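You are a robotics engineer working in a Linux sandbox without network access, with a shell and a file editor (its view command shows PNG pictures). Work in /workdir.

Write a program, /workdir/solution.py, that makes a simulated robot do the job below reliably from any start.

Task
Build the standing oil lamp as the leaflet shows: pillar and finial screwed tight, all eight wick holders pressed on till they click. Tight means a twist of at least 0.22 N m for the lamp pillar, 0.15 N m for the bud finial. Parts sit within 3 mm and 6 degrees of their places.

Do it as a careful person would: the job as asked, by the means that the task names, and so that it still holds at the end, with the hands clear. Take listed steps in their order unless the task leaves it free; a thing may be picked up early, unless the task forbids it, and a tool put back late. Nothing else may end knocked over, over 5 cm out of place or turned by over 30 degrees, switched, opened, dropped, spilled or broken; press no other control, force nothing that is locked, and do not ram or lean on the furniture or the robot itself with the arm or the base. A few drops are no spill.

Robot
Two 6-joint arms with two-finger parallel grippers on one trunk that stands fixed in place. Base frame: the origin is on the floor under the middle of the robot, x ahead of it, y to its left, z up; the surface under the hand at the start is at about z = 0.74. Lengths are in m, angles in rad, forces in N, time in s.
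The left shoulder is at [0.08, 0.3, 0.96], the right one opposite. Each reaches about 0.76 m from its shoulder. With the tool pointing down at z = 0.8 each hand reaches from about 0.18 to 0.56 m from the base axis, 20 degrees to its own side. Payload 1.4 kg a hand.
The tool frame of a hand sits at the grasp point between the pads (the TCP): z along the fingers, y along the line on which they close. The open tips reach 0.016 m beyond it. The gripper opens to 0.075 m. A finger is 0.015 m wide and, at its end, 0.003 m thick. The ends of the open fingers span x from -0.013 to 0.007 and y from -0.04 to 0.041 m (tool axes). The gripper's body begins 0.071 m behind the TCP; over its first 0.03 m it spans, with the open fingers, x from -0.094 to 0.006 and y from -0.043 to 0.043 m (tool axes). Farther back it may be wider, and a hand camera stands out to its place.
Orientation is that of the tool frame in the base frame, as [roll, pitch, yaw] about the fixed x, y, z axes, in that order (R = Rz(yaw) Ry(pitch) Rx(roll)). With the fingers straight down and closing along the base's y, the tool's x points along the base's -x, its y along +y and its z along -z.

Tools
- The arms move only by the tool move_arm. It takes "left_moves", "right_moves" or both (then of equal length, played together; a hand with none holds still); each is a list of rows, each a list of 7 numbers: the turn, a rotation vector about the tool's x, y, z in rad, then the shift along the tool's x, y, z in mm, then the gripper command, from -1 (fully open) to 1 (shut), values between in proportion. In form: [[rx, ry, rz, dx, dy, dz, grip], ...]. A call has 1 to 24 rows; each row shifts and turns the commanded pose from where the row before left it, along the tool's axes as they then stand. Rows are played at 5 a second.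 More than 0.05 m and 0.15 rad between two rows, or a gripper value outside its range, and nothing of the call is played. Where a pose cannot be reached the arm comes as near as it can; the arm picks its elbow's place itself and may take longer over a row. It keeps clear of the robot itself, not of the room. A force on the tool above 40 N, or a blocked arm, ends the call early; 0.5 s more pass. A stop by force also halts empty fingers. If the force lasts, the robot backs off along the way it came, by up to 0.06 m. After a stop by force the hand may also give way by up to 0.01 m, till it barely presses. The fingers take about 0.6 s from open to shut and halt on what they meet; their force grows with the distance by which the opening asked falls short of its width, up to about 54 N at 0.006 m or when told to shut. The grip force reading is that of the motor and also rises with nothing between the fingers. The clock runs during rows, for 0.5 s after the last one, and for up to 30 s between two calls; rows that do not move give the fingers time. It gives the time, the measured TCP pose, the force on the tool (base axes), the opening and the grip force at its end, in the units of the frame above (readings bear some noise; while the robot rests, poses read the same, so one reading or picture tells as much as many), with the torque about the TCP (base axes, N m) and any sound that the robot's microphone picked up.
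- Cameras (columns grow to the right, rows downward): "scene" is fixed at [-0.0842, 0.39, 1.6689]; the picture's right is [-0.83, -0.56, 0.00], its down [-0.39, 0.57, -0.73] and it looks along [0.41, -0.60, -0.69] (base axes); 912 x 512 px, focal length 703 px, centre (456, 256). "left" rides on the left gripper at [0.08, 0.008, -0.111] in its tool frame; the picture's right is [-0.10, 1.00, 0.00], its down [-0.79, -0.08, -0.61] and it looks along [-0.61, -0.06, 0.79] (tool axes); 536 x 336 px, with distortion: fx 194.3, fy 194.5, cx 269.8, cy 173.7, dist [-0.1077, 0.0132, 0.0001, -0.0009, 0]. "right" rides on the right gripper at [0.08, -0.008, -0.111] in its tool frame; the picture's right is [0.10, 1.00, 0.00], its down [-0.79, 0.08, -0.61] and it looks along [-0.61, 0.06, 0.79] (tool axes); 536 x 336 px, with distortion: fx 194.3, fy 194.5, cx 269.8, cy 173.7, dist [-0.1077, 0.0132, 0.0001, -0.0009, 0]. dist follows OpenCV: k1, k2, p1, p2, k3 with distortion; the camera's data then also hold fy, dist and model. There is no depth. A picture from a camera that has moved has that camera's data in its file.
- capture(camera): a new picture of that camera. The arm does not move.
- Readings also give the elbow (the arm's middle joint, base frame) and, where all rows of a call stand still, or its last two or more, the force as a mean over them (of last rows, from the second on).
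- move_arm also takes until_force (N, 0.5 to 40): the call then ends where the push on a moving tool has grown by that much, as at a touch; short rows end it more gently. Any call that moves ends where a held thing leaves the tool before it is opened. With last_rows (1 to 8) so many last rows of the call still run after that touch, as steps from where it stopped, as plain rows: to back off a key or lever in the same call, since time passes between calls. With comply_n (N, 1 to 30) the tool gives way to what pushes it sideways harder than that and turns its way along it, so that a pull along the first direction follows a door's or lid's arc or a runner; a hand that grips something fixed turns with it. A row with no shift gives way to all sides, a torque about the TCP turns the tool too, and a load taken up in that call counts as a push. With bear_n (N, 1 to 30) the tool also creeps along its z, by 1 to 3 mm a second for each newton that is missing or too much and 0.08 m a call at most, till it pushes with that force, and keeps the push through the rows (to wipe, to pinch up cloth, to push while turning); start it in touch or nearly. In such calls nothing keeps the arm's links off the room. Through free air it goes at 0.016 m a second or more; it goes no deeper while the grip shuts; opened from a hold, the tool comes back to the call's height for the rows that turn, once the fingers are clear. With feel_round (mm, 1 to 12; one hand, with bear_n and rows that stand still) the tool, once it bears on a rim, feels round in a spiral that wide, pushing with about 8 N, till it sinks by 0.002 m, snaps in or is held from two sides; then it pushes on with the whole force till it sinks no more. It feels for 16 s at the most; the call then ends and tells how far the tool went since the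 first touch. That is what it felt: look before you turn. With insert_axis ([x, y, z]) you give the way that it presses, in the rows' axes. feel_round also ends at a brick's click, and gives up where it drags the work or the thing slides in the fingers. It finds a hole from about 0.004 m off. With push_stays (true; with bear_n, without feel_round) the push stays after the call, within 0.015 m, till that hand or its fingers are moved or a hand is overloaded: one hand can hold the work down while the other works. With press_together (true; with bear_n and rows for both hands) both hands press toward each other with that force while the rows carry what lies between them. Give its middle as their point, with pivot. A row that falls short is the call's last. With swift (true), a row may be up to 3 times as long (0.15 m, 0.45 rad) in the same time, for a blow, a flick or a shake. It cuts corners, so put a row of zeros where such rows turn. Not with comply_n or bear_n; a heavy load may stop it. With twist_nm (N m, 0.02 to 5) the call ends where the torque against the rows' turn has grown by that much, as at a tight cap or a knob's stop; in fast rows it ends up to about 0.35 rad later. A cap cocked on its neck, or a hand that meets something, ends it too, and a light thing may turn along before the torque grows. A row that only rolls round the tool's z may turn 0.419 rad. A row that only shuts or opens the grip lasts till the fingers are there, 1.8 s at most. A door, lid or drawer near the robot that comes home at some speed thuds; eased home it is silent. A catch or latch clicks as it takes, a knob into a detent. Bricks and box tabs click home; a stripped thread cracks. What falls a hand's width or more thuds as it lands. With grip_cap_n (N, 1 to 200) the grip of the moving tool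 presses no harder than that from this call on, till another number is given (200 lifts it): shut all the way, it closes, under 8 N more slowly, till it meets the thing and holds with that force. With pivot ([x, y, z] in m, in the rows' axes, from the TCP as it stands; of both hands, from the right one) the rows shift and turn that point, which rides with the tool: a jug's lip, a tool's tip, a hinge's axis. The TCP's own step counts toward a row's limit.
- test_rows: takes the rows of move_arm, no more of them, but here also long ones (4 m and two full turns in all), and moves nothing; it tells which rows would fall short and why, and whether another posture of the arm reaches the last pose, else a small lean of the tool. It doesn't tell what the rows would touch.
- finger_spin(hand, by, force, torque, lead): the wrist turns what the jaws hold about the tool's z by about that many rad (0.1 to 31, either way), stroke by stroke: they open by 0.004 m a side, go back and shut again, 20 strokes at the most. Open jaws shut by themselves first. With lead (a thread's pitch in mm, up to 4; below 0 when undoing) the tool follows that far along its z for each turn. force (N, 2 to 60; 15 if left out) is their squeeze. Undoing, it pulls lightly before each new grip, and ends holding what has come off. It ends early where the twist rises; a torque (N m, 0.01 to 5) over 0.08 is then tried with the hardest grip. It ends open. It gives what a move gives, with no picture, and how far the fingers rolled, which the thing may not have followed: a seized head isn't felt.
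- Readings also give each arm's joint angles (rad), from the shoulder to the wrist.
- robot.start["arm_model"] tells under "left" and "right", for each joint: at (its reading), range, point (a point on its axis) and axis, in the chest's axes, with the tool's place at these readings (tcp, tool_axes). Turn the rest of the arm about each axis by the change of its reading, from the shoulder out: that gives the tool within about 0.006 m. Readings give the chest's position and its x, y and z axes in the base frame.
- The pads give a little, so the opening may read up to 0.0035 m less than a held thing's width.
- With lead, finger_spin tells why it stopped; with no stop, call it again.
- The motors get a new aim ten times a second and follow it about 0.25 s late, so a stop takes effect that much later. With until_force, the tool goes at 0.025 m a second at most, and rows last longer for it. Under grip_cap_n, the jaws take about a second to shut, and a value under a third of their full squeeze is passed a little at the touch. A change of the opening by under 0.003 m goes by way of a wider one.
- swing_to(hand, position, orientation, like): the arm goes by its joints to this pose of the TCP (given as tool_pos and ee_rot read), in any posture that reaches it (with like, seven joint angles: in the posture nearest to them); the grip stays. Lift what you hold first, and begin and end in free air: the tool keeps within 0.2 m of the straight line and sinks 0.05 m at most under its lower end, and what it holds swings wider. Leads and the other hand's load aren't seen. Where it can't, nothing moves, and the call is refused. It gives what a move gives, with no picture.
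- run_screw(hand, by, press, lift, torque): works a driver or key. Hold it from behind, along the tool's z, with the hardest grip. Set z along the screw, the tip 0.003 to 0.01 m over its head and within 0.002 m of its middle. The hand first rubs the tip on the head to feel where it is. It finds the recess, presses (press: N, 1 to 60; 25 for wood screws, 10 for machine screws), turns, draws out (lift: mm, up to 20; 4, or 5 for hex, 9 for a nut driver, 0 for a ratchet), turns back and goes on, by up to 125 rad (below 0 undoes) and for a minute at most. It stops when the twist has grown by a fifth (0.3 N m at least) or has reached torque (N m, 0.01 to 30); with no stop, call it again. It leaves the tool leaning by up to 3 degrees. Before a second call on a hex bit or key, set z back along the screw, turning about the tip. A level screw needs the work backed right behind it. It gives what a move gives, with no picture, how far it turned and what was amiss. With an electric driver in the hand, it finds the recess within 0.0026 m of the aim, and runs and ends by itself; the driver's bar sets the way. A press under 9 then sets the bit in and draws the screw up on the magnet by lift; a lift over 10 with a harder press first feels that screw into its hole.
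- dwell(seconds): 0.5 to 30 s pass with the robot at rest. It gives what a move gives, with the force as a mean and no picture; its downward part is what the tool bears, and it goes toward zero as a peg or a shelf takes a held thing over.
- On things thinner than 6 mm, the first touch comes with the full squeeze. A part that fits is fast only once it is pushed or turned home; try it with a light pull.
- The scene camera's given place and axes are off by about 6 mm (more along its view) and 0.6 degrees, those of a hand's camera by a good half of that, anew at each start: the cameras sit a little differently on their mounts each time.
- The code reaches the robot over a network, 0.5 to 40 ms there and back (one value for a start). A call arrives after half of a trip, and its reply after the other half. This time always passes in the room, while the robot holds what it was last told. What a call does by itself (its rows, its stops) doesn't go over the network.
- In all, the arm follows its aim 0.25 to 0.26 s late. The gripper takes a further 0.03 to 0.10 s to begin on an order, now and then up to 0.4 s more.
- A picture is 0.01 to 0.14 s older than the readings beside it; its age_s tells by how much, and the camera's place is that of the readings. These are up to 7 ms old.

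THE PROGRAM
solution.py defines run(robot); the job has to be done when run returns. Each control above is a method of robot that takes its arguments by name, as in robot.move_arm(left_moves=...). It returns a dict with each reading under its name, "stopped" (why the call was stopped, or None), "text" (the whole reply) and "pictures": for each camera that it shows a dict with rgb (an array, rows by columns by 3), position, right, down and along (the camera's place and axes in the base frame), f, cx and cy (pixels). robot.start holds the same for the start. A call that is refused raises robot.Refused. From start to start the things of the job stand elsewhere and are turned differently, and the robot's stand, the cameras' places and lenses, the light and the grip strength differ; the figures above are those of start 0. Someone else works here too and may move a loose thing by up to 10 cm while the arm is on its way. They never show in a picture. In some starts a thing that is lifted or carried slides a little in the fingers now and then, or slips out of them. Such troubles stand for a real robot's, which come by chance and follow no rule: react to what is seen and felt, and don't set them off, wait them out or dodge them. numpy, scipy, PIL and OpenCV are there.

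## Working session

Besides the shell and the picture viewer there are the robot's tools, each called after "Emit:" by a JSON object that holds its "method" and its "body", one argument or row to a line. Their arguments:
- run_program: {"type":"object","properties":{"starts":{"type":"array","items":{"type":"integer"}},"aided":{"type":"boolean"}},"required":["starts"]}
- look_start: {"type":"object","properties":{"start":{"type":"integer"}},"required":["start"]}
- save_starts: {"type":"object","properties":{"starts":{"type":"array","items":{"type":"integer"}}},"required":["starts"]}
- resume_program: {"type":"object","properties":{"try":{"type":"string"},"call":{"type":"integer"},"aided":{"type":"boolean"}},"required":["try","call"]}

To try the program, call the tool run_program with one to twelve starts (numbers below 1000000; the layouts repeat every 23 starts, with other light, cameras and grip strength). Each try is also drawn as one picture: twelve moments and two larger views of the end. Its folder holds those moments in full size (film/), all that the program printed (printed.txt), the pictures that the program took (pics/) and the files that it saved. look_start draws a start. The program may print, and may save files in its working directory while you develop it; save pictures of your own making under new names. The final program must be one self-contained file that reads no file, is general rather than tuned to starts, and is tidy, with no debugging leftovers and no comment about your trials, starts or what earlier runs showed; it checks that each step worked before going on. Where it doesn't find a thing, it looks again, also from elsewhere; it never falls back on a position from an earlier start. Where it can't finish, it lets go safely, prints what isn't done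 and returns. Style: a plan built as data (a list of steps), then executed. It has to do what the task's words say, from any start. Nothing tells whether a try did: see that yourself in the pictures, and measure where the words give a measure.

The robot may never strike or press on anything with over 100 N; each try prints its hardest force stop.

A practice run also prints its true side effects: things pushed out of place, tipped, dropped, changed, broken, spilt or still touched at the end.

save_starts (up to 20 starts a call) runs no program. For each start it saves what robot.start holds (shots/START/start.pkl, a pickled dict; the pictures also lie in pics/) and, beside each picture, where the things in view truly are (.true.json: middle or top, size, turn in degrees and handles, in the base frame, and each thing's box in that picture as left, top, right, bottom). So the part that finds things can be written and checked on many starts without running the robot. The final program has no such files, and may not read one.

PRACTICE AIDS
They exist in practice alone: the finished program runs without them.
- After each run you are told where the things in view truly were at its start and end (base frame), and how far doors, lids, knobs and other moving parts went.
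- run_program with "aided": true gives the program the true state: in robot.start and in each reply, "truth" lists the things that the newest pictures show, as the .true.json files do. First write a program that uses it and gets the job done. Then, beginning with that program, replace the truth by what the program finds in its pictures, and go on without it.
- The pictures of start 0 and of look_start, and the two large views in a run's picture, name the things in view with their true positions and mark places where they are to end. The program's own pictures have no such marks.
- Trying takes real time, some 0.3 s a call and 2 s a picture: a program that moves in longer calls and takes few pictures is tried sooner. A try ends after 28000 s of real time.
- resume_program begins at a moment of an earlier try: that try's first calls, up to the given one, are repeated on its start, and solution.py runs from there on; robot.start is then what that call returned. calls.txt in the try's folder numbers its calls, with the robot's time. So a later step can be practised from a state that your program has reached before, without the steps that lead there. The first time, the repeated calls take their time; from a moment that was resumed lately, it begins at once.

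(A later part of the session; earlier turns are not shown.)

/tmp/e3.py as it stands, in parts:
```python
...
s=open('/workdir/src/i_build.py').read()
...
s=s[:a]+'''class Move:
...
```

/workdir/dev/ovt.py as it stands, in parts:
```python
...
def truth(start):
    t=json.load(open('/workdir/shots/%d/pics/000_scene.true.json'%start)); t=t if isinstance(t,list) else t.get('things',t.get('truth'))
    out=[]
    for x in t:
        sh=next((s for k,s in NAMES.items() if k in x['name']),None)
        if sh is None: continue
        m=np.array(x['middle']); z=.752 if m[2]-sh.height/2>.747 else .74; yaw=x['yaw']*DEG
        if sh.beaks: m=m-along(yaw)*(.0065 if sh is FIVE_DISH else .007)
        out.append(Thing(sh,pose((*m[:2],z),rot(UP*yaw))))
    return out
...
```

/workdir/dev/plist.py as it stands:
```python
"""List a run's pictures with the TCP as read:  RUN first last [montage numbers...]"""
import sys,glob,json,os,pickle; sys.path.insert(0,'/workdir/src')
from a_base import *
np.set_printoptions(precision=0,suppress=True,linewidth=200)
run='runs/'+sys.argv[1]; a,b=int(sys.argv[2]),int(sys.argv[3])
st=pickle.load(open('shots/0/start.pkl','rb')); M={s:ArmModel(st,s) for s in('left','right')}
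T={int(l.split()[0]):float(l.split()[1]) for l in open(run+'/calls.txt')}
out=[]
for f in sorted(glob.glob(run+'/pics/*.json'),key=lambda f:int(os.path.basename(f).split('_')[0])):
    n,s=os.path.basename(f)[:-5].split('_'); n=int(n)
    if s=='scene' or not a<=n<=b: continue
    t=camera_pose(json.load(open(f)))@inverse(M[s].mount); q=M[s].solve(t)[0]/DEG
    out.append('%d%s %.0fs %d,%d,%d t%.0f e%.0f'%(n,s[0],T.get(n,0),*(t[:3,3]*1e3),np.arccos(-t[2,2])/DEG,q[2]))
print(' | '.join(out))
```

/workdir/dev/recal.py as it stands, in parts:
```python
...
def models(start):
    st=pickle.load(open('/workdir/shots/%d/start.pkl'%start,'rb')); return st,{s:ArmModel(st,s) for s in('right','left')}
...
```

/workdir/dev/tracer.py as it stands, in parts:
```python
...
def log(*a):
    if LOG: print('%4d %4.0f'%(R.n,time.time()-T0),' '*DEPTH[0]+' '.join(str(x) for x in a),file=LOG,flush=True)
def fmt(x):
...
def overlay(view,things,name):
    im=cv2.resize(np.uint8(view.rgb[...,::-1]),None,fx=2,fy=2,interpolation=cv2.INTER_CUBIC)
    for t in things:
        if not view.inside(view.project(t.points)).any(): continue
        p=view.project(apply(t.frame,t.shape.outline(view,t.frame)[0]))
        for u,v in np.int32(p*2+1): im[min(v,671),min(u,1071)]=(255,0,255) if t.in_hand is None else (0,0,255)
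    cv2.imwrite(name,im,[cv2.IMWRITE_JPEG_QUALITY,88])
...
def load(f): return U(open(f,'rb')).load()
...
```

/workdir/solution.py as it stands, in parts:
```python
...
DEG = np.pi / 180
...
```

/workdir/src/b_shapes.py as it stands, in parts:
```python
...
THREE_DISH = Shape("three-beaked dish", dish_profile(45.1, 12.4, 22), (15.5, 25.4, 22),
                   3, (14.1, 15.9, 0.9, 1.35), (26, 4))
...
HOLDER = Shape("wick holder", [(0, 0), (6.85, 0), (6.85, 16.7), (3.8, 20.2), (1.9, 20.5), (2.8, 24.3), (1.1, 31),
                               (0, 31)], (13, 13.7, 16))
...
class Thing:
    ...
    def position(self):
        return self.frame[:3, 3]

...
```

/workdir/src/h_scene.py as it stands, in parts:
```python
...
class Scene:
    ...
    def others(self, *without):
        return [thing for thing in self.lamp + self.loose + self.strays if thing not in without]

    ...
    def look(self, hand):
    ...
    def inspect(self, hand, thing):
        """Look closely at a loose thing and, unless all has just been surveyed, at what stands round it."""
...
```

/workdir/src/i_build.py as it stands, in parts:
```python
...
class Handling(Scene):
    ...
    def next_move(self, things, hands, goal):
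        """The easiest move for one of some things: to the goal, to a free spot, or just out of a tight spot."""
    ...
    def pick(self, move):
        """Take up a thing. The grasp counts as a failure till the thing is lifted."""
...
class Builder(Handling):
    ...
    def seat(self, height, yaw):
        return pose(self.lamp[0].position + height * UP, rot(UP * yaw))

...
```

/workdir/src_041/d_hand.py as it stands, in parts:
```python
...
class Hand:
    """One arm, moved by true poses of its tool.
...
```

View /workdir/view/t.png

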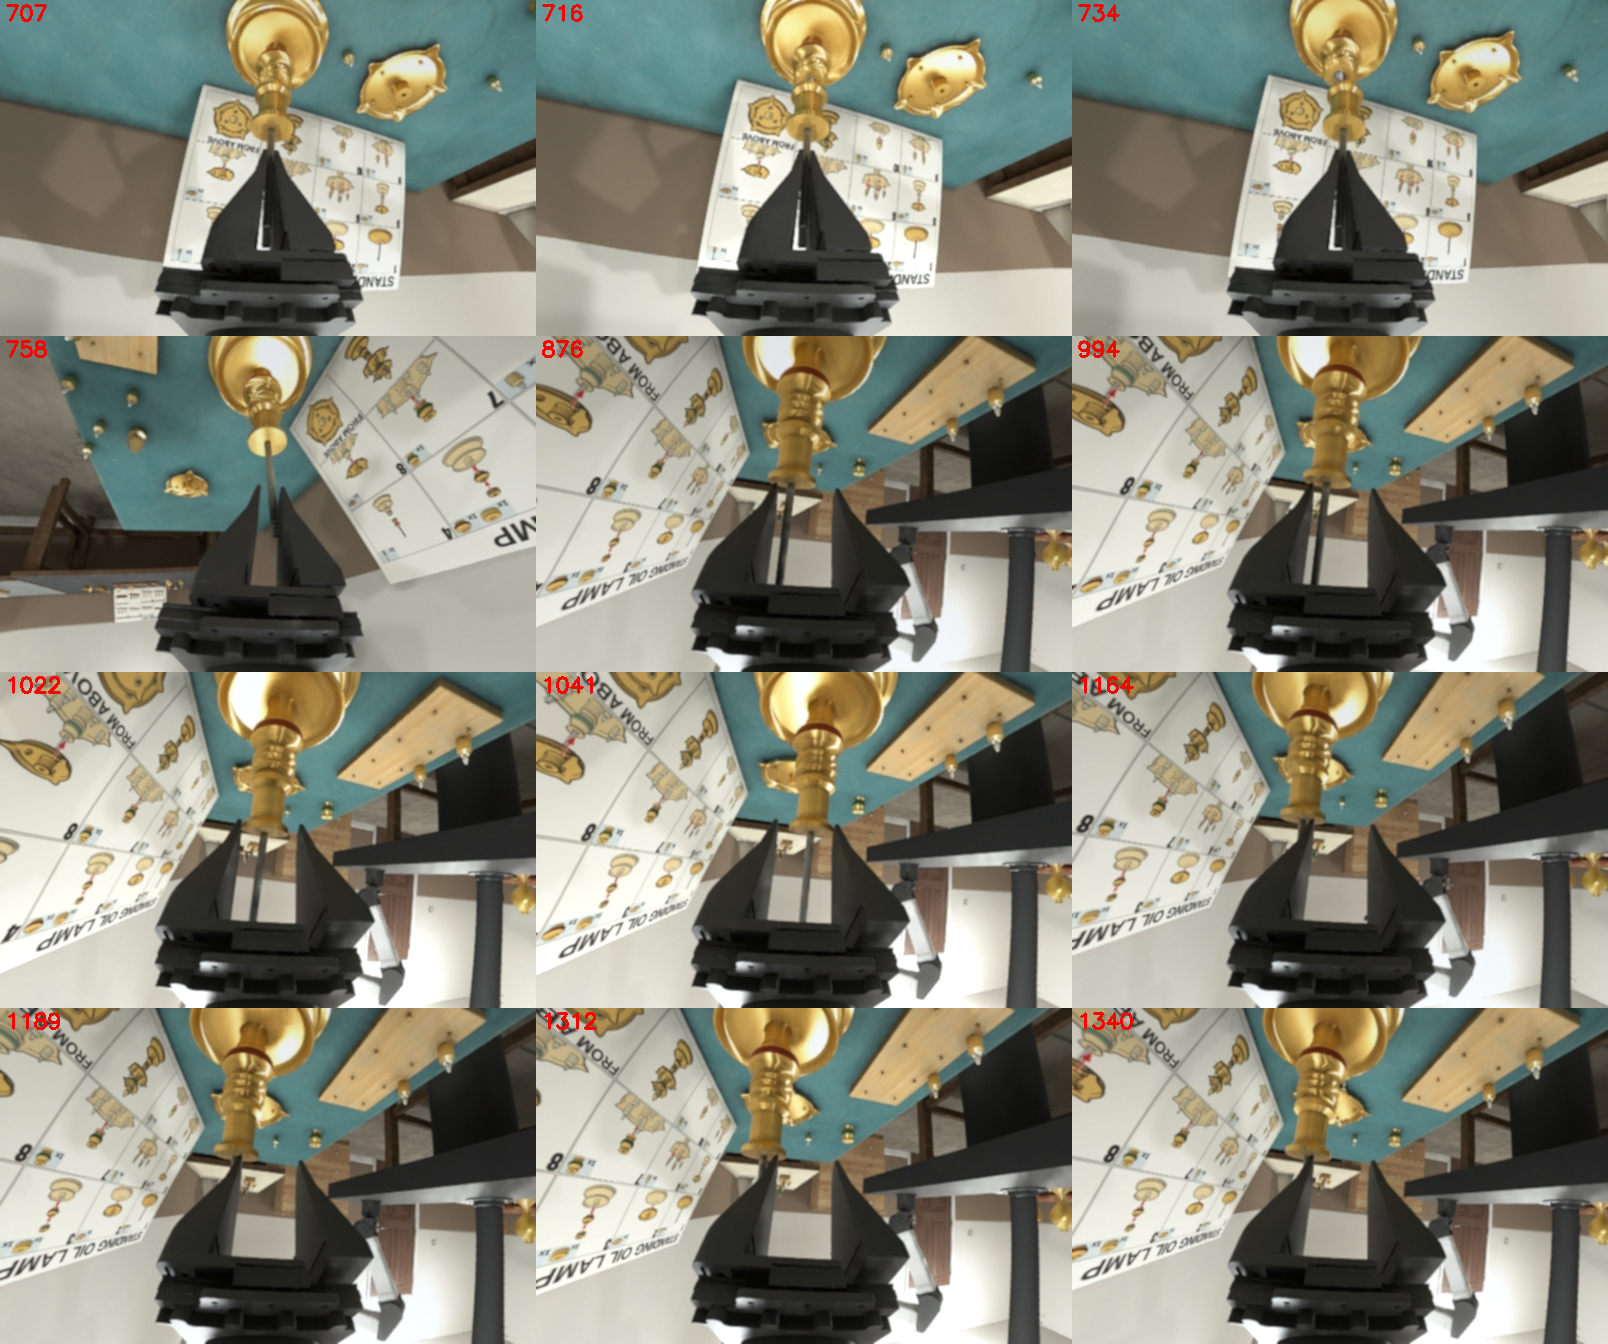

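```bash
cd /workdir; export OMP_NUM_THREADS=1; sed -i "s/x\['middle'\]/x['centre']/" dev/ovt.py; python3 dev/ovt.py 041_start241 99 102 716 758 876 1164
```

```text
99 False [  5.6  57.8  51.2  71.1 124.2 102.5] slack [0. 0. 0. 0. 0. 0.]
102 False [-19.3  65.6  44.3  69.5  75.3  75.6] slack [0. 0. 0. 0. 0. 0.]
716 True [17.2 29.8 74.  45.8 91.4  6.1] slack [ 0.5  0.3  0.7  1.4  0.2 -2.2]
758 True [ 21.2  29.3  71.2  62.7 114.6  94.7] slack [-0.2 -0.1 -0.4 -1.2  0.6 -0.1]
876 False [  5.   44.   64.   65.8  43.9 -90.5] slack [0. 0. 0. 0. 0. 0.]
1164 False [  6.5  36.3  76.4  61.5  44.6 -87.5] slack [0. 0. 0. 0. 0. 0.]
```

View /workdir/view/t.png

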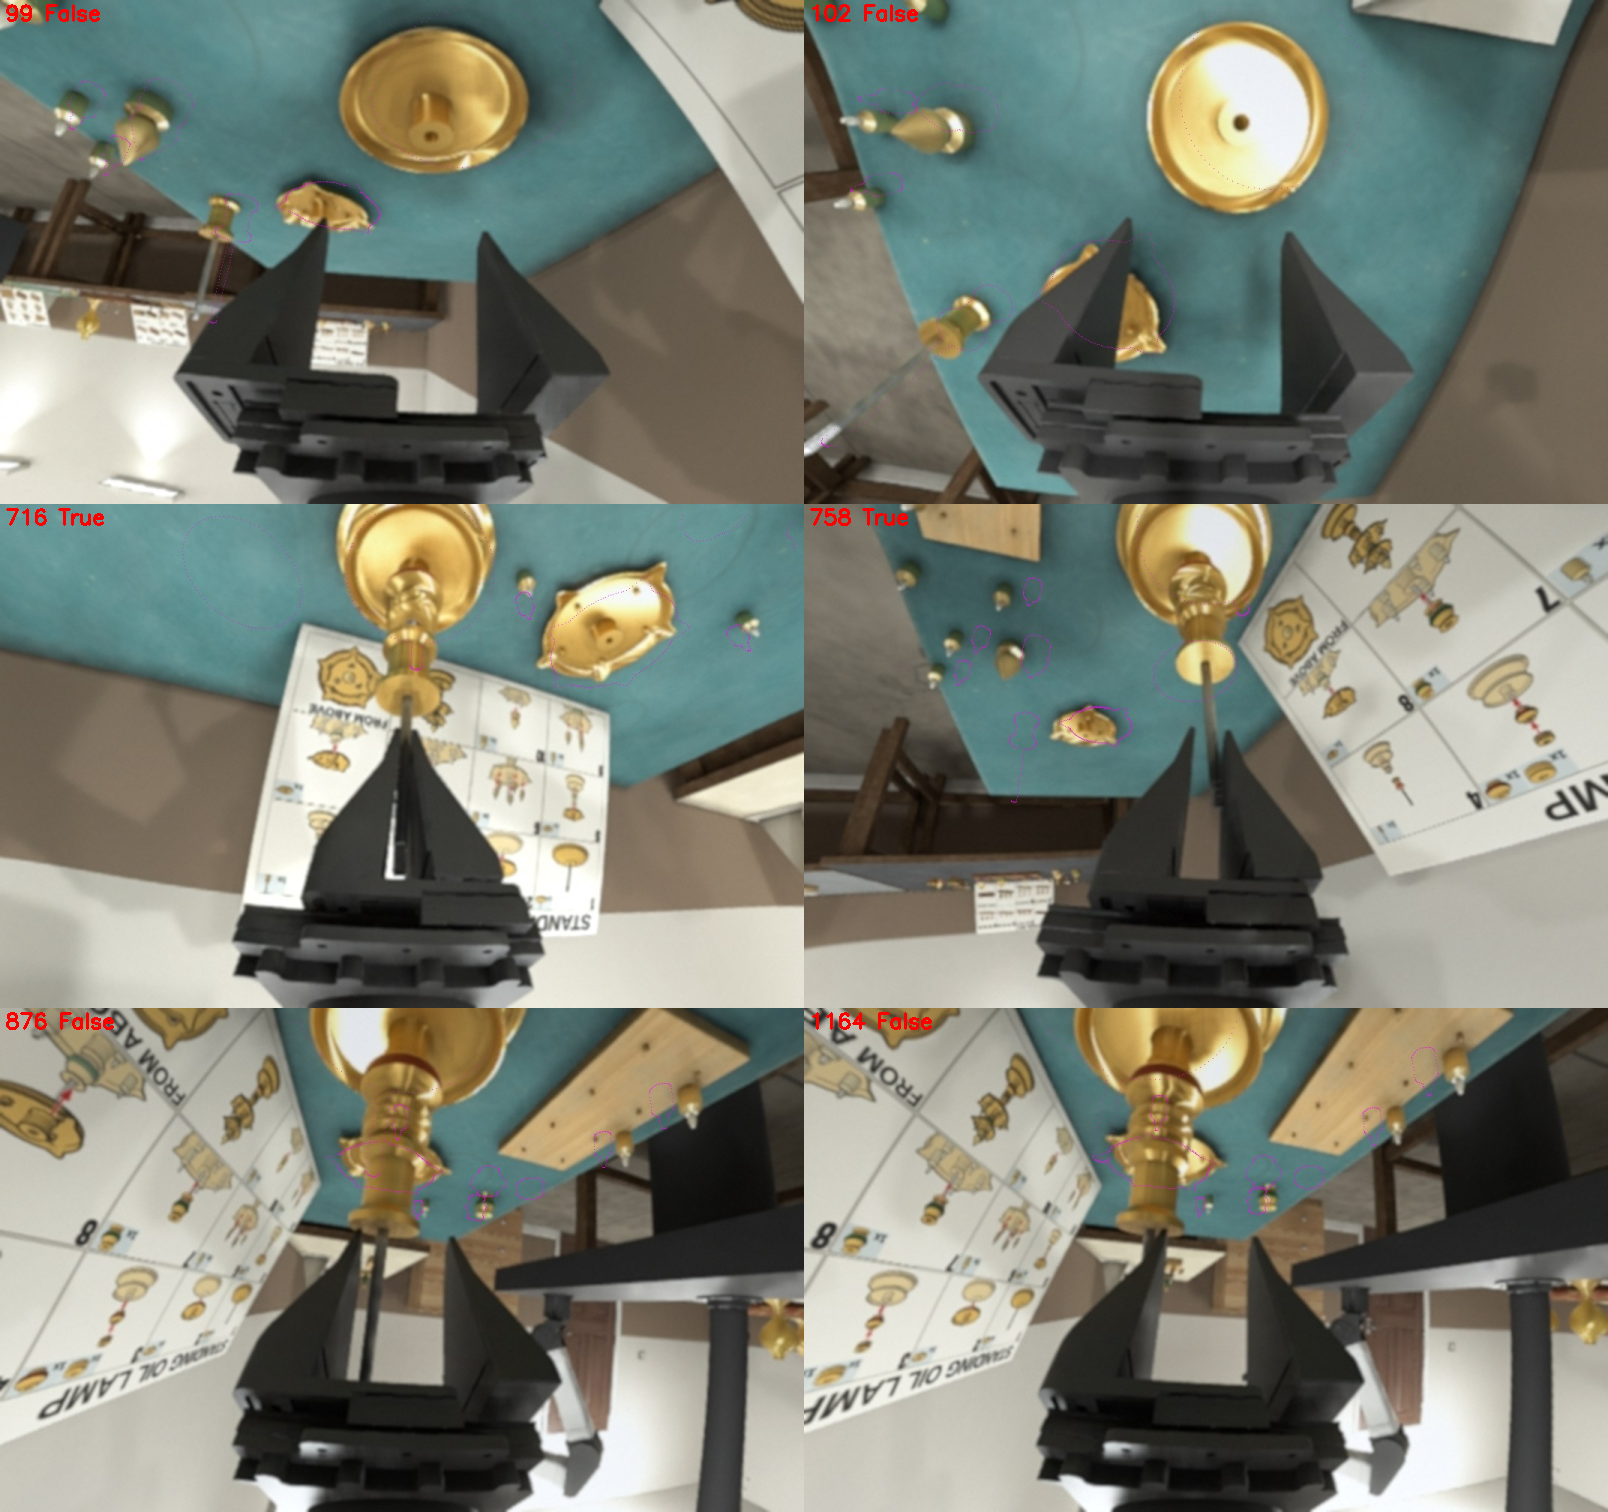

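```bash
cd /workdir; export OMP_NUM_THREADS=1; python3 dev/plist.py 041_start239 1230 1330; python3 dev/plist.py 041_start243 1640 1680; sed -n '1,1700p' runs/041_start243/calls.txt | awk '{print $1,$2,$4}' | grep -n capture | awk -F'[: ]' 'NR>0{d=$2-p; if($2>1500)printf "%s(%d) ",$2,d; p=$2}'; python3 - <<'EOF'
import sys; sys.path.insert(0,'dev')
from recal import *
st,M=models(241); print(M['right'].limits.T/DEG)
EOF
cat runs/039_start32/solution.py
```

```text
1232l 1696s 234,131,792 t36 e141 | 1245l 1714s 237,132,792 t36 e141 | 1250l 1722s 536,96,1011 t33 e49 | 1257l 1738s 549,90,1007 t34 e46 | 1287l 1772s 525,101,964 t34 e72 | 1294r 1783s 721,-259,831 t55 e44 | 1297r 1787s 723,-220,831 t55 e42 | 1301r 1794s 743,-240,796 t55 e47 | 1319r 1814s 277,-336,979 t5 e111 | 1323r 1818s 230,-468,993 t22 e117 | 1326r 1824s 275,-446,930 t8 e115 | 1329r 1839s 340,-371,1020 t30 e110
1642l 2314s 544,84,1026 t37 e50 | 1647r 2320s 713,-166,795 t55 e55 | 1651r 2324s 713,-132,797 t55 e37 | 1655r 2330s 743,-149,799 t58 e42 | 1676r 2367s 314,-311,961 t9 e110 | 1679r 2370s 276,-466,973 t26 e117
1521(23) 1525(4) 1531(6) 1543(12) 1546(3) 1553(7) 1573(20) 1578(5) 1582(4) 1586(4) 1607(21) 1610(3) 1613(3) 1616(3) 1619(3) 1623(4) 1627(4) 1631(4) 1635(4) 1638(3) 1641(3) 1645(4) 1648(3) 1651(3) 1654(3) 1657(3) 1660(3) 1663(3) 1666(3) 1669(3) 1672(3) 1675(3) 1680(5) 1683(3) 1687(4) 1691(4) 1695(4) 1699(4) [[-148.  -88.    2.  -88.    2. -118.]
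 [ 173.  118.  175.   88.  178.  118.]]
import sys
sys.path.insert(0,'/workdir/dev')
import tracer
from tracer import *
def run(robot):
    tracer.LOG=open('log.txt','w'); tracer.R=R=Robot(robot); os.makedirs('ov',exist_ok=True)
    k,n,b=load('/workdir/runs/037_start32/ck1.pkl'); h=b.hands[0]
    def target(elbow,tilt):
        for r in np.arange(0.6,0.76,0.0005):
            T=[t for t in (shifted(tool_turns(-4.5*DEG+a,s*tilt*DEG),(0.06+r,-0.36,0.80)) for a in (0,np.pi) for s in (1,-1)) if h.model.postures(t)[1]>0]
            if T and h.model.postures(T[0])[0][2]<elbow*DEG: return T[0]
    Ts=[target(*a) for a in ((24,50),(24,58),(32,58),(42,58))]
    b.travel(h,shifted(Ts[0],(-0.04,0,0.07)))
    L0=Hand.LAG.copy(); learn=Hand.learn
    def damped(s,tool):
        miss=s.miss(tool); w=apply(tool,-s.model.HAND)-s.model.base; w=unit(w)
        miss[3:]-=w*(w@miss[3:])*np.clip((64*DEG-s.q[2])/(30*DEG),0,1)
        s.lead+=0.6*np.r_[miss[:3]*(abs(miss[:3])>0.6*DEG),miss[3:]]
    for name,lag,l in (('V0',L0,learn),('lag',L0*(1,1.6,2,1.55,1,1),learn),('damp',L0,damped),('both',L0*(1,1.6,2,1.55,1,1),damped),('lag2',L0*(1,2.2,2.4,2,1,1),learn)):
        Hand.LAG=lag; Hand.learn=l
        for T in Ts:
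            h.lead[:]=0; n=R.n
            h.go(shifted(T,(-0.03,0,0.06))); h.settle(shifted(T,(-0.03,0,0.06)),2*MM); h.go(raised(T,HOVER))
            h.settle(raised(T,0.8*HOVER),1.5*MM); m0=h.miss(raised(T,0.8*HOVER))[3:]
            h.lower(T,0.0,spots=[-2*MM]); m1=h.miss(T)[3:]
            if length(m1)>1.5*MM: h.settle(T,1.5*MM)
            m2=h.miss(T)[3:]; h.play(h.still(3))
            print(name,'el %.0f'%(h.q[2]/DEG),m0*1e3,m1*1e3,m2*1e3,h.miss(T)[3:]*1e3,R.n-n,h.resting)
```

```bash
cd /workdir; python3 - <<'EOF'
import cv2,glob,numpy as np
def g(r,n):
    im=cv2.imread(glob.glob('runs/041_start%d/pics/%03d_*.png'%(r,n))[0]); cv2.putText(im,'%d:%d'%(r,n),(5,20),0,.7,(0,0,255),2); return im
cv2.imwrite('view/t.png',np.vstack([np.hstack([g(239,n) for n in (1294,1297,1301)]),np.hstack([g(243,n) for n in (1647,1651,1655)])]))
EOF
awk '$1>=1225 && $1<=1275 {printf $1":"$2" "substr($4,1,1)"; "}' runs/041_start239/calls.txt; echo; awk '$1>=1586 && $1<=1607 {printf $1":"$2" "substr($4,1,1)"; "}' runs/041_start243/calls.txt; ls runs/041_start239/film; sed -n 1,40p dev/xp.py
```

```text
1225:1681.5 m; 1226:1682.2 m; 1227:1682.2 c; 1228:1684.7 m; 1229:1689.4 m; 1230:1694.8 m; 1231:1695.5 m; 1232:1696.2 m; 1233:1696.3 c; 1234:1699.7 m; 1235:1700.4 m; 1236:1700.4 c; 1237:1702.8 m; 1238:1704.8 m; 1239:1705.5 m; 1240:1705.5 c; 1241:1707.4 m; 1242:1709.2 m; 1243:1710.9 m; 1244:1712.6 m; 1245:1714.4 m; 1246:1716.1 m; 1247:1717.8 m; 1248:1719.6 m; 1249:1721.1 m; 1250:1722.5 m; 1251:1723.6 m; 1252:1725.2 m; 1253:1730.6 m; 1254:1732.1 m; 1255:1736.5 m; 1256:1737.6 m; 1257:1738.4 m; 1258:1738.4 c; 1259:1741.3 m; 1260:1742.0 m; 1261:1742.8 m; 1262:1742.8 c; 1263:1745.4 m; 1264:1746.2 m; 1265:1746.2 c; 1266:1749.6 m; 1267:1750.3 m; 1268:1750.3 c; 1269:1753.0 m; 1270:1753.8 m; 1271:1754.5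 m; 1272:1754.5 c; 1273:1757.1 m; 1274:1757.8 m; 1275:1757.8 c; 
1586:2231.6 c; 1587:2233.5 m; 1588:2235.2 m; 1589:2237.0 m; 1590:2238.7 m; 1591:2240.4 m; 1592:2242.2 m; 1593:2243.9 m; 1594:2245.6 m; 1595:2247.3 m; 1596:2249.1 m; 1597:2250.4 m; 1598:2251.5 m; 1599:2252.7 m; 1600:2253.6 m; 1601:2255.2 m; 1602:2260.5 m; 1603:2262.5 m; 1604:2266.8 m; 1605:2268.0 m; 1606:2268.7 m; 1607:2268.7 c; 00_0s.png
01_54s.png
02_139s.png
03_221s.png
04_363s.png
05_561s.png
06_766s.png
07_996s.png
08_1229s.png
09_1519s.png
10_1871s.png
11_2250s.png
import sys; sys.path.insert(0,'/workdir/dev')
from hb import *
import os
def table_for(st):
    f=f'/workdir/dev/map{st}.pkl'
    if os.path.exists(f): return pickle.load(open(f,'rb'))
    s,e,out=pickle.load(open(f'/workdir/dev/views{st}.pkl','rb')); arm=ArmModel(s,'right'); arm.errors=e; T=TableMap()
    for p,r,sl in out[:40]:
        v=View(p,arm,r); v.slack=sl; v.place(); T.add(T.grain(v))
    pickle.dump((e,T),open(f,'wb')); return e,T
class X(H):
    def __init__(s,robot,st=0):
        e,s.T=table_for(st); s0=pickle.load(open(f'/workdir/dev/views{st}.pkl','rb'))[0]
        s.r=robot; s.side='right'; s.m=ArmModel(s0,'right'); s.m.errors=e; s.last=robot.start; s.cmd=s.m.read(s.last); s.log=[]; s.keys=set(s0); s.t0=s0['truth']; s.n=0
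        s.g=-1
    def bearing(s,p): return heading(p-s.m.base)
    def view(s,tag=None):
        s.snap(tag); v=View(s.log[-1]['pic'],s.m,s.last); s.T.register(v); return v
    def at(s,name,k=0):
        t=[t for t in s.t0 if name in t['name']][k]; return np.r_[t['centre'][:2],t['foot_top_z'][0]],t['yaw']*DEG
    def travel(s,M,z=None,**kw):
        A=s.true(); z=z or max(A[2,3],M[2,3])
        return s.go(raised(A,z-A[2,3]),raised(M,z-M[2,3]),M,**kw)
    def locate(s,shape,p,yaw=0,up=.05,tilt=10,z=.92,spread=None,yaws=(-45,0,45)):
        V=[]; sh=SHAPES[shape]
        for i,dy in enumerate(yaws):
            M=pose(p+UP*(sh.height+up),tool_axes(s.bearing(p)+dy*DEG,tilt*DEG))
            s.travel(M,z if i==0 else None); V.append(s.view(shape))
        F=pose(p,rot([0,0,yaw]))
        if p[2]<.745 or sh.beaks: F=max([search(sh,pose(p,rot([0,0,y*DEG])),V,.014 if p[2]<.745 else .002,.001) for y in (range(0,360//sh.beaks,4) if sh.beaks else [0])],key=lambda r:r[1])[0]
        F,sc=fit(sh,F,V,spread if spread is not None else np.r_[1e-4,1e-4,.2 if sh.beaks else 0,.005,.005,.0003])
        say('locate',shape,F[:3,3]/MM,'d',(F[:3,3]-p)/MM,'rv',rotvec(F)/DEG,'share %.2f'%sc,[v.matches for v in V]); return F
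    def settle(s,M,tol=.4,n=5,dith=True):
        s.go(M)
        if dith: s.dither()
        for i in range(n):
            e=s.err(M)
            if length(e[:3])<tol and length(e[3:])<.4: break
            P=s.true(); C=pose(s.cmd[:3,3]+(M[:3,3]-P[:3,3]),M[:3,:3]@P[:3,:3].T@s.cmd[:3,:3])
            s.play(s.rows(C)+[[0,0,0,0,0,0,s.g]]*3)
```

View /workdir/view/t.png

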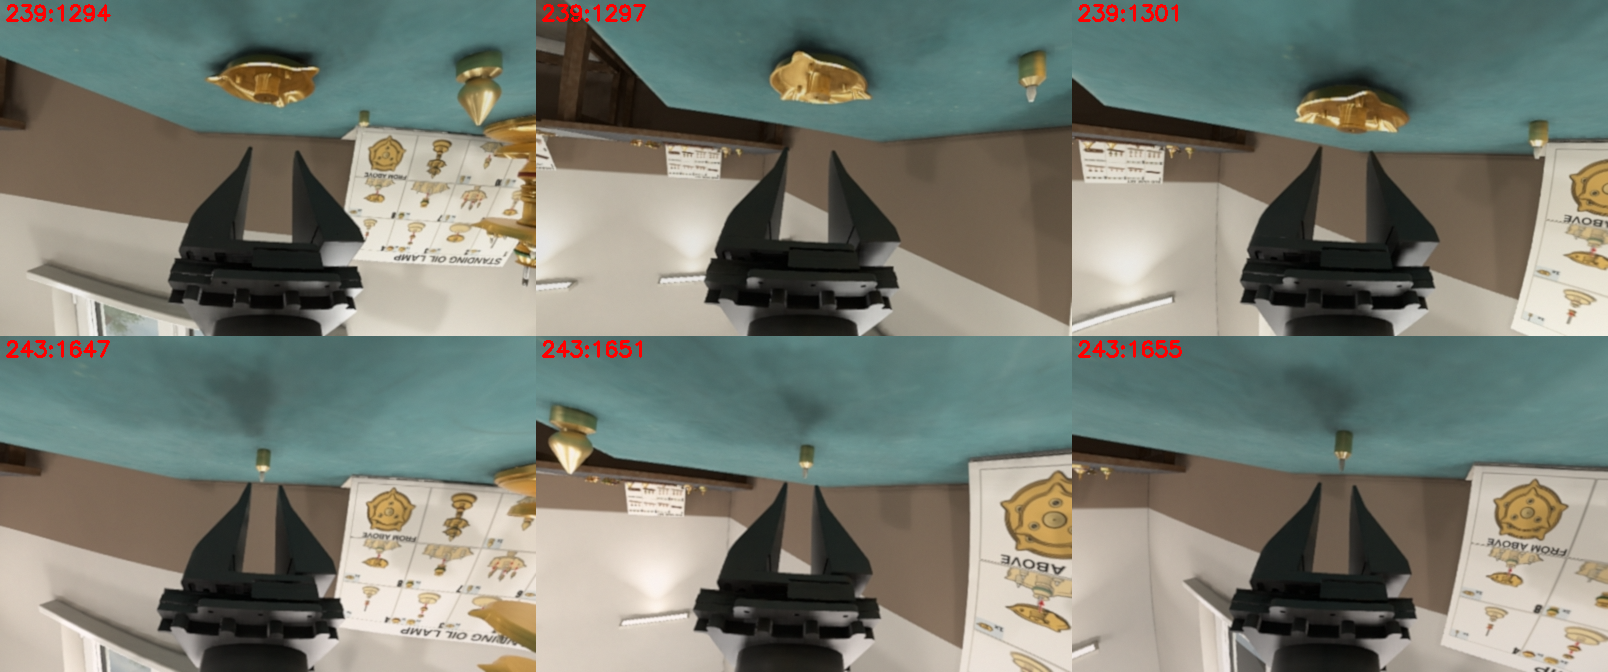

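```bash
cd /workdir; cat > solution.py <<'EOF'
import sys,os
sys.path.insert(0,'/workdir/dev')
import tracer
from tracer import *
def run(robot):
    start=int(os.getcwd().split('start')[-1]) if 'start' in os.getcwd() else None
    foot=next(t for t in robot.start['truth'] if 'foot' in t['name'])['centre']
    if abs(foot[1]+0.164)<0.002: return tracer.run(robot,last=5)
    tracer.run(robot,last=1); R=tracer.R; k,n,b=load('ck1.pkl')
    shape=THREE_DISH if abs(foot[1]-0.052)<0.003 else HOLDER
    shut=Hand.shut
    def shots(s,tag):
        v=b.look(s); overlay(v,b.others(),'ov/%s%d.jpg'%(tag,v.n)); R.capture(camera='scene'); log(tag,v.n,fmt(s.tool),s.q/DEG,[(t['name'][:5],t['centre']) for t in R.truth if t['centre'][0]>.7])
    def shut_(s,w):
        sl=s.slack; shots(s,'pre'); s.slack=sl
        try: shut(s,w)
        finally: shots(s,'post')
    Hand.shut=shut_
    thing=max((t for t in b.loose if t.shape is shape),key=lambda t:t.position[0]); log('thing',fmt(thing))
    goal=b.goal(shape,b.seat(.1,0),.03)
    try:
        m=b.next_move([thing],b.hands,goal); b.inspect(m.hand,thing); m=b.next_move([thing],[m.hand],goal); log('grasp',m.grasp[:3,3]*1e3,m.width); b.pick(m); print('picked')
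    except Trouble as e: print('TROUBLE',e)
EOF
```

```text
(no output)
```

Emit:
{"method": "run_program", "body": {
  "starts": [239,243,241],
  "aided": true
}}

```text
start 239: the program ran to its end; ended at 197 s after 122 calls; force stops 0; side effects: ol small is still touched; picture: runs/043_start239/film.png
truly, at the start (base frame, m): oil lamp foot middle [0.567, 0.052, 0.797], turned -50.0 degrees; drip plate middle [0.675, -0.039, 0.752], turned -45.0 degrees; pot-shaped knop middle [0.279, 0.328, 0.755], turned -158.0 degrees; ribbed ring middle [0.366, 0.284, 0.749], turned -78.0 degrees; five-beaked oil dish middle [0.435, 0.175, 0.752], turned -44.0 degrees; lamp baluster middle [0.234, 0.13, 0.756], turned 126.0 degrees; three-beaked oil dish middle [0.76, -0.235, 0.751], turned -94.0 degrees; lamp pillar middle [0.582, -0.098, 0.804], turned -30.0 degrees; bud finial middle [0.621, -0.155, 0.764], turned -148.0 degrees; wick holder middle [0.419, 0.057, 0.767], turned 37.0 degrees; wick holder middle [0.283, 0.154, 0.755], turned 162.0 degrees; wick holder middle [0.747, -0.08, 0.755], turned -69.0 degrees; wick holder middle [0.389, -0.056, 0.755], turned 49.0 degrees; wick holder middle [0.317, 0.084, 0.755], turned 64.0 degrees; wick holder middle [0.404, -0.116, 0.755], turned -153.0 degrees; wick holder middle [0.327, 0.035, 0.755], turned 145.0 degrees
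truly, at the end (base frame, m): oil lamp foot middle [0.567, 0.052, 0.797], turned -50.0 degrees; drip plate middle [0.675, -0.039, 0.752], turned -45.0 degrees; pot-shaped knop middle [0.279, 0.328, 0.755], turned -158.0 degrees; ribbed ring middle [0.366, 0.284, 0.749], turned -78.0 degrees; five-beaked oil dish middle [0.435, 0.175, 0.752], turned -44.0 degrees; three-beaked oil dish middle [0.753, -0.235, 0.77], turned -98.0 degrees; lamp pillar middle [0.582, -0.098, 0.804], turned -30.0 degrees; bud finial middle [0.621, -0.155, 0.764], turned -148.0 degrees; wick holder middle [0.283, 0.154, 0.755], turned 162.0 degrees; wick holder middle [0.747, -0.08, 0.755], turned -69.0 degrees; wick holder middle [0.389, -0.056, 0.755], turned 49.0 degrees; wick holder middle [0.404, -0.116, 0.755], turned -153.0 degrees; wick holder middle [0.479, -0.178, 0.755], turned 143.0 degrees; wick holder board middle [0.446, -0.022, 0.748], turned -42.0 degrees; leaflet middle [0.688, 0.181, 0.883], turned -44.0 degrees
done 77 calls 170 s, cpu 48
picked

start 243: the program ran to its end; ended at 197 s after 121 calls; force stops 0; side effects: ol wick2 is still touched; picture: runs/043_start243/film.png
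truly, at the start (base frame, m): oil lamp foot middle [0.557, 0.076, 0.797], turned -49.0 degrees; drip plate middle [0.653, -0.037, 0.752], turned -36.0 degrees; pot-shaped knop middle [0.321, 0.129, 0.755], turned 139.0 degrees; ribbed ring middle [0.242, 0.241, 0.749], turned 149.0 degrees; five-beaked oil dish middle [0.43, 0.186, 0.752], turned -46.0 degrees; lamp baluster middle [0.328, 0.298, 0.756], turned -79.0 degrees; three-beaked oil dish middle [0.71, -0.225, 0.751], turned -48.0 degrees; lamp pillar middle [0.575, -0.125, 0.804], turned 168.0 degrees; bud finial middle [0.657, -0.308, 0.764], turned 137.0 degrees; wick holder middle [0.436, -0.145, 0.755], turned 13.0 degrees; wick holder middle [0.273, 0.069, 0.755], turned 155.0 degrees; wick holder middle [0.76, -0.146, 0.755], turned 168.0 degrees; wick holder middle [0.273, 0.147, 0.755], turned -55.0 degrees; wick holder middle [0.528, -0.226, 0.755], turned -13.0 degrees; wick holder middle [0.433, 0.033, 0.755], turned 4.0 degrees; wick holder middle [0.354, -0.062, 0.755], turned -111.0 degrees
truly, at the end (base frame, m): oil lamp foot middle [0.557, 0.076, 0.797], turned -49.0 degrees; drip plate middle [0.653, -0.037, 0.752], turned -36.0 degrees; ribbed ring middle [0.242, 0.241, 0.749], turned 149.0 degrees; five-beaked oil dish middle [0.43, 0.186, 0.752], turned -46.0 degrees; lamp baluster middle [0.328, 0.298, 0.756], turned -79.0 degrees; three-beaked oil dish middle [0.71, -0.225, 0.751], turned -48.0 degrees; lamp pillar middle [0.575, -0.125, 0.804], turned 168.0 degrees; bud finial middle [0.657, -0.308, 0.764], turned 137.0 degrees; wick holder middle [0.436, -0.145, 0.755], turned 13.0 degrees; wick holder middle [0.758, -0.146, 0.781], turned 169.0 degrees; wick holder middle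 [0.528, -0.226, 0.755], turned -13.0 degrees; wick holder middle [0.354, -0.062, 0.755], turned -111.0 degrees; wick holder middle [0.409, -0.102, 0.747], turned 130.0 degrees; wick holder board middle [0.456, -0.049, 0.748], turned -37.0 degrees; leaflet middle [0.669, 0.201, 0.883], turned -45.0 degrees
done 79 calls 171 s, cpu 50
picked

start 241: the program ran to its end; ended at 138 s after 84 calls; force stops 0; side effects: none; picture: runs/043_start241/film.png
truly, at the start (base frame, m): oil lamp foot middle [0.531, -0.164, 0.797], turned -89.0 degrees; drip plate middle [0.572, -0.32, 0.752], turned -89.0 degrees; pot-shaped knop middle [0.386, 0.013, 0.755], turned -99.0 degrees; ribbed ring middle [0.322, 0.018, 0.749], turned -133.0 degrees; five-beaked oil dish middle [0.515, 0.041, 0.752], turned -82.0 degrees; lamp baluster middle [0.363, 0.104, 0.756], turned -92.0 degrees; three-beaked oil dish middle [0.472, -0.46, 0.751], turned -61.0 degrees; lamp pillar middle [0.364, -0.468, 0.804], turned 120.0 degrees; bud finial middle [0.388, -0.326, 0.764], turned 142.0 degrees; wick holder middle [0.444, 0.167, 0.755], turned -61.0 degrees; wick holder middle [0.388, -0.254, 0.755], turned 4.0 degrees; wick holder middle [0.342, -0.181, 0.767], turned 88.0 degrees; wick holder middle [0.306, -0.37, 0.755], turned 105.0 degrees; wick holder middle [0.335, -0.118, 0.767], turned -172.0 degrees; wick holder middle [0.513, -0.066, 0.755], turned 178.0 degrees; wick holder middle [0.335, -0.318, 0.755], turned -149.0 degrees
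truly, at the end (base frame, m): oil lamp foot middle [0.531, -0.164, 0.797], turned -89.0 degrees; drip plate middle [0.579, -0.408, 0.752], turned -83.0 degrees; pot-shaped knop middle [0.386, 0.013, 0.755], turned -99.0 degrees; ribbed ring middle [0.322, 0.018, 0.749], turned -133.0 degrees; five-beaked oil dish middle [0.515, 0.041, 0.752], turned -82.0 degrees; lamp baluster middle [0.363, 0.104, 0.756], turned -92.0 degrees; three-beaked oil dish middle [0.472, -0.46, 0.751], turned -61.0 degrees; lamp pillar middle [0.364, -0.468, 0.804], turned 120.0 degrees; bud finial middle [0.388, -0.326, 0.764], turned 142.0 degrees; wick holder middle [0.444, 0.167, 0.755], turned -61.0 degrees; wick holder middle [0.388, -0.254, 0.755], turned 4.0 degrees; wick holder middle [0.342, -0.181, 0.767], turned 88.0 degrees; wick holder middle [0.306, -0.37, 0.755], turned 105.0 degrees; wick holder middle [0.335, -0.118, 0.767], turned -172.0 degrees; wick holder middle [0.513, -0.066, 0.755], turned 178.0 degrees; wick holder middle [0.335, -0.318, 0.755], turned -149.0 degrees
1 slide the drip plate on TROUBLE the drip plate is not where it was call 84
```

```bash
cd /workdir; for s in 239 243; do sed -n '/thing/,$p' runs/043_start$s/log.txt | cut -c1-250; tail -22 runs/043_start$s/moves.txt | cut -c1-120 | head -16; done; python3 - <<'EOF'
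import cv2,glob,numpy as np
rows=[]
for s in (239,243):
    r=[]
    for t in ('pre','post'):
        im=cv2.imread(glob.glob('runs/043_start%d/ov/%s*.jpg'%(s,t))[0])[150:450,350:750]; r.append(im)
    for f in sorted(glob.glob('runs/043_start%d/pics/*_scene.png'%s))[-2:]:
        im=cv2.imread(f); r.append(cv2.resize(im[60:210,280:480],None,fx=2,fy=2,interpolation=cv2.INTER_CUBIC))
    rows.append(np.hstack(r))
cv2.imwrite('view/t.png',np.vstack(rows))
EOF
```

```text
  77  170 thing three-@[ 757.8 -246.   740. ]/60
  77  170 next_move([three-@[ 757.8 -246.   740. ]/60] [R L] .) -> Move(brush R three-@[ 757.8 -246.   740. ]/60 c18.7 tilt56) 
  77  170 inspect(R three-@[ 757.8 -246.   740. ]/60)
  79  174  travel(. T[ 188.5  449.1 1018.3]/t21) -> None miss [ 0.3 -0.4  0.1  0.9  2.9  3.1]
  81  178  travel(. T[ 720.3 -239.   832.1]/t55) -> None miss [ 0.1 -2.  -0.3  4.9 -0.9 10.8]
  84  180  look(R) -> v84 slack[0. 0. 0. 0. 0. 0.]
  85  181  travel(. T[ 726.3 -267.6  832.1]/t55) -> None miss [ 0.4 -1.   0.7  2.2  1.4  8.8]
  88  183  look(R) -> v88 slack[0. 0. 0. 0. 0. 0.]
  88  183  fit three-@[ 755.  -245.4  739.4]/57 1 [v84 v88] share 0.56 d [-2.7  0.6 -0.6] r [ 0.   0.  -3.4]
  88  183 next_move([three-@[ 755.  -245.4  739.4]/57] [R] .) -> Move(final R three-@[ 755.  -245.4  739.4]/57 c9.5 tilt50) 
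  88  183 grasp [-4.6  5.1 21.3] 0.0254
  88  183 pick(Move(final R three-@[ 755.  -245.4  739.4]/57 c9.5 tilt50))
  92  187   settle(T[ 725.3 -248.2  797.6]/t50 0.002) -> None miss [-0.  -0.2 -0.3  0.8 -0.6  1. ]
  93  189  travel(. T[ 748.2 -246.4  790.7]/t50) -> None miss [-0.2  0.8 -0.3 -3.4  0.4 -6.2]
  95  190  look(R) -> v95 slack[0. 0. 0. 0. 0. 0.]
  95  190  fit three-@[ 755.3 -245.8  739. ]/57 1 [v95] share 0.59 d [ 0.2 -0.4 -0.4] r [0.  0.  0.2]
 102  196  settle(T[ 748.4 -246.9  784.3]/t50 0.0015) -> None miss [-0.  -0.1 -0.1  2.5  0.6  4. ]
 108  202   press(3.4) -> None [ 756.1 -237.1  777. ] F[-0.2, -0.2, 0.8]
 111  205  lower(T[ 748.4 -246.9  760.3]/t50 0) -> 0.005411 miss [ 0.   0.9  0.  -2.8 -1.3 -5.4] F[1.4, 0.2, 0.2] 
 112  207  settle(T[ 748.4 -246.9  760.3]/t50 0.0015) -> None miss [-0.1 -0.2 -0.2  0.6  0.4  1.5]
 114  207  look(R) -> v114 slack[0. 0. 0. 0. 0. 0.]
 115  208  pre 114 T[ 747.7 -247.2  758.7]/t50 [ 4.  86.3 22.9 19.3 85.  -2.4] [('three', [0.76, -0.235, 0.751]), ('wick ', [0.747, -0.08, 0.755])]
 116  210  shut(0.0254) -> None gap 22.6
 118  211  look(R) -> v118 slack[0. 0. 0. 0. 0. 0.]
 119  212  post 118 T[ 746.5 -247.3  757.2]/t49 [ 4.  86.2 23.1 19.4 85.  -2.4] [('three', [0.76, -0.235, 0.751]), ('wick ', [0.747, -0.08, 0.755])]
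 122  215  look(R) -> v122 slack[0. 0. 0. 0. 0. 0.]
 122  215  fit three-@[ 747.7 -245.8  758.1]/57 1 [v122] share 0.45 d [ 0.1  0.1 -3.3] r [-0.   0.2  0.2]
 122  215  fit three-@[ 747.4 -245.8  758.8]/56 1 [v122] share 0.50 d [0.1 0.  0.6] r [-0.   0.  -1.3]
96 r 6 [ 755.6 -240.7  801.7] F [-1.8, -0.6, 0.8] T [0.02, 0.01, -0.04] g34.7  
97 r 6 [ 753.2 -237.6  798.2] F [-0.8, -0.1, -0.7] T [0.02, 0.05, 0.04] g34.7  
98 r 6 [ 751.1 -238.7  790.7] F [6.1, 0.9, -1.5] T [-0.01, 0.05, 0.01] g34.7  
99 r 6 [ 754.7 -238.4  797.7] F [1.3, 0.8, -0.2] T [0.02, -0.04, -0.01] g34.7  
100 r 6 [ 751.8 -239.6  792.1] F [5.3, 0.6, -2.0] T [0.0, 0.05, -0.03] g34.7  
101 r 6 [ 754.7 -238.2  800.1] F [-3.6, -0.4, 0.6] T [0.0, -0.03, 0.01] g34.7  
102 r 6 [ 750.6 -239.4  791.6] F [6.1, 0.3, -1.7] T [0.01, 0.05, -0.01] g34.7  
103 r 6 [ 754.7 -238.3  790.7] F [-2.1, 0.7, 0.5] T [0.03, -0.04, -0.01] g34.7  
104 r 6 [ 753.2 -240.1  777.3] F [3.6, 0.5, -1.6] T [-0.02, 0.01, -0.01] g34.7  
105 r 6 [ 750.5 -238.5  771.8] F [4.2, -0.1, -2.2] T [0.02, 0.07, 0.01] g34.7  
106 r 6 [ 751.8 -239.2  772.4] F [0.0, 0.0, -0.2] T [0.02, 0.01, 0.02] g34.7  
107 r 6 [ 756.4 -237.5  780. ] F [-3.8, -0.3, 0.9] T [0.0, -0.03, 0.02] g34.7  
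108 r 3 [ 756.1 -237.1  777. ] F [-0.2, -0.2, 0.8] T [0.01, -0.04, 0.03] g34.7  
109 r 6 [ 756.5 -238.3  778.8] F [1.3, 0.4, -1.0] T [-0.05, -0.05, 0.03] g34.7  
110 r 6 [ 750.8 -239.   771.5] F [0.0, -0.8, -1.1] T [-0.07, 0.03, -0.04] g34.7  
111 r 6 [ 755.8 -237.4  777.2] F [1.4, 0.2, 0.2] T [-0.01, -0.05, 0.0] g34.7  
  79  171 thing wick h@[ 749.5 -144.   740. ]/0
  79  172 next_move([wick h@[ 749.5 -144.   740. ]/0] [R L] .) -> Move(relay R wick h@[ 749.5 -144.   740. ]/0 c10.2 tilt58) 
  79  172 inspect(R wick h@[ 749.5 -144.   740. ]/0)
  80  176  travel(. T[ 180.7  441.5 1013.3]/t19) -> None miss [ 0.4 -0.4 -0.3  1.2 -1.2  0.8]
  82  180  travel(. T[ 712.5 -163.5  801.5]/t55) -> None miss [ 0.6 -2.   0.3  5.3  1.4 12.7]
  84  182  look(R) -> v84 slack[0. 0. 0. 0. 0. 0.]
  85  183  travel(. T[ 657.5 -115.4  871.7]/t45) -> None miss [ 0.3 -1.2 -0.5  2.6  0.3  8.8]
  88  185  look(R) -> v88 slack[0. 0. 0. 0. 0. 0.]
  88  185  fit wick h@[ 754.  -141.4  739.8]/0 1 [v84 v88] share 0.68 d [ 4.5  2.6 -0.2] r [ 0. -0.  0.]
  88  187 next_move([wick h@[ 754.  -141.4  739.8]/0] [R] .) -> Move(relay R wick h@[ 754.  -141.4  739.8]/0 c10.7 tilt58) 
  88  187 grasp [-7.5 -1.6 33.8] 0.005
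  88  187 pick(Move(relay R wick h@[ 754.  -141.4  739.8]/0 c10.7 tilt58))
  93  193   settle(T[ 730.  -146.8  820.5]/t58 0.002) -> None miss [ 0.2 -0.2  0.2  0.1 -0.3  1.8]
  94  195  travel(. T[ 746.6 -143.   803.6]/t58) -> None miss [ 0.   0.8  0.2 -2.7 -0.5 -6.1]
  96  196  look(R) -> v96 slack[0. 0. 0. 0. 0. 0.]
  96  196  fit wick h@[ 752.8 -139.3  737.7]/0 1 [v96] share 0.80 d [-1.2  2.1 -2. ] r [0. 0. 0.]
  97  197  settle(T[ 745.3 -140.9  795.5]/t58 0.0015) -> None miss [ 0.3 -0.2  0.  -0.2 -0.7 -0.5]
 104  205  lower(T[ 745.3 -140.9  771.5]/t58 0) -> 0.00404 miss [ 0.   0.9  0.  -2.8 -1.3 -4. ] F[0.2, 0.1, 1.7] 
 111  211  settle(T[ 745.3 -140.9  771.5]/t58 0.001) -> None miss [ 0.2 -0.1  0.   0.4  0.6  0.3]
 113  212  look(R) -> v113 slack[0. 0. 0. 0. 0. 0.]
 114  213  pre 113 T[ 745.1 -141.5  771.3]/t58 [12.7 80.6 37.6  2.2 90.8  2.9] [('three', [0.71, -0.225, 0.751]), ('wick ', [0.76, -0.146, 0.755])]
 115  214  shut(0.005) -> None gap 3.3
 117  215  look(R) -> v117 slack[0. 0. 0. 0. 0. 0.]
 118  216  post 117 T[ 745.8 -142.1  772.8]/t58 [12.7 80.8 36.7  3.  90.9  2.9] [('three', [0.71, -0.225, 0.751]), ('wick ', [0.759, -0.146, 0.756])]
 121  220  look(R) -> v121 slack[0. 0. 0. 0. 0. 0.]
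 121  220  fit wick h@[ 752.3 -140.1  763.8]/-0 1 [v121] share 0.45 d [-0.1  0.4  0.1] r [ 0.  0. -0.]
94 r 7 [ 756.1 -145.   819.3] F [-7.5, -0.8, 1.8] T [0.01, -0.04, -0.01] g23.7  
95 r 1 [ 756.1 -144.9  819.3] F [-7.7, -1.5, 1.2] T [0.03, -0.09, 0.0] g23.7  
97 r 6 [ 752.5 -142.6  805.5] F [-6.6, -1.7, 0.7] T [0.01, 0.03, 0.04] g23.7  
98 r 6 [ 753.1 -142.3  803.5] F [-2.8, -1.6, 1.2] T [-0.01, 0.04, 0.05] g23.7  
99 r 6 [ 753.3 -143.4  797.3] F [-3.1, -0.8, 1.4] T [-0.03, 0.03, 0.0] g23.7  
100 r 6 [ 753.  -143.1  791.1] F [1.6, 0.0, 0.3] T [0.03, 0.06, 0.02] g23.7  
101 r 6 [ 751.9 -143.6  786.4] F [0.6, 0.6, 1.1] T [0.02, 0.04, -0.01] g23.7  
102 r 6 [ 753.  -142.9  784.7] F [-6.8, -0.8, 1.7] T [0.02, 0.02, -0.02] g23.7  
103 r 6 [ 751.  -144.2  778.2] F [2.8, 1.1, 0.2] T [-0.04, 0.02, -0.01] g23.7  
104 r 6 [ 755.1 -142.   785.1] F [0.2, 0.1, 1.7] T [0.0, -0.08, 0.06] g23.7  
105 r 6 [ 751.7 -143.8  778.2] F [0.7, 0.1, -1.3] T [-0.05, -0.05, -0.03] g23.7  
106 r 6 [ 753.5 -142.5  783.5] F [0.9, 0.6, 0.9] T [0.01, -0.07, 0.0] g23.7  
107 r 6 [ 750.9 -144.8  777.7] F [6.6, 0.7, -1.4] T [-0.05, 0.02, -0.01] g23.7  
108 r 6 [ 751.1 -142.7  779.4] F [4.3, 0.9, -0.6] T [-0.01, -0.01, 0.02] g23.7  
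109 r 6 [ 755.1 -143.5  784.3] F [1.1, 0.2, 1.5] T [-0.01, -0.04, -0.02] g23.7  
110 r 6 [ 750.6 -142.4  776.6] F [3.2, 0.3, -2.1] T [0.01, 0.01, 0.04] g23.7  
```

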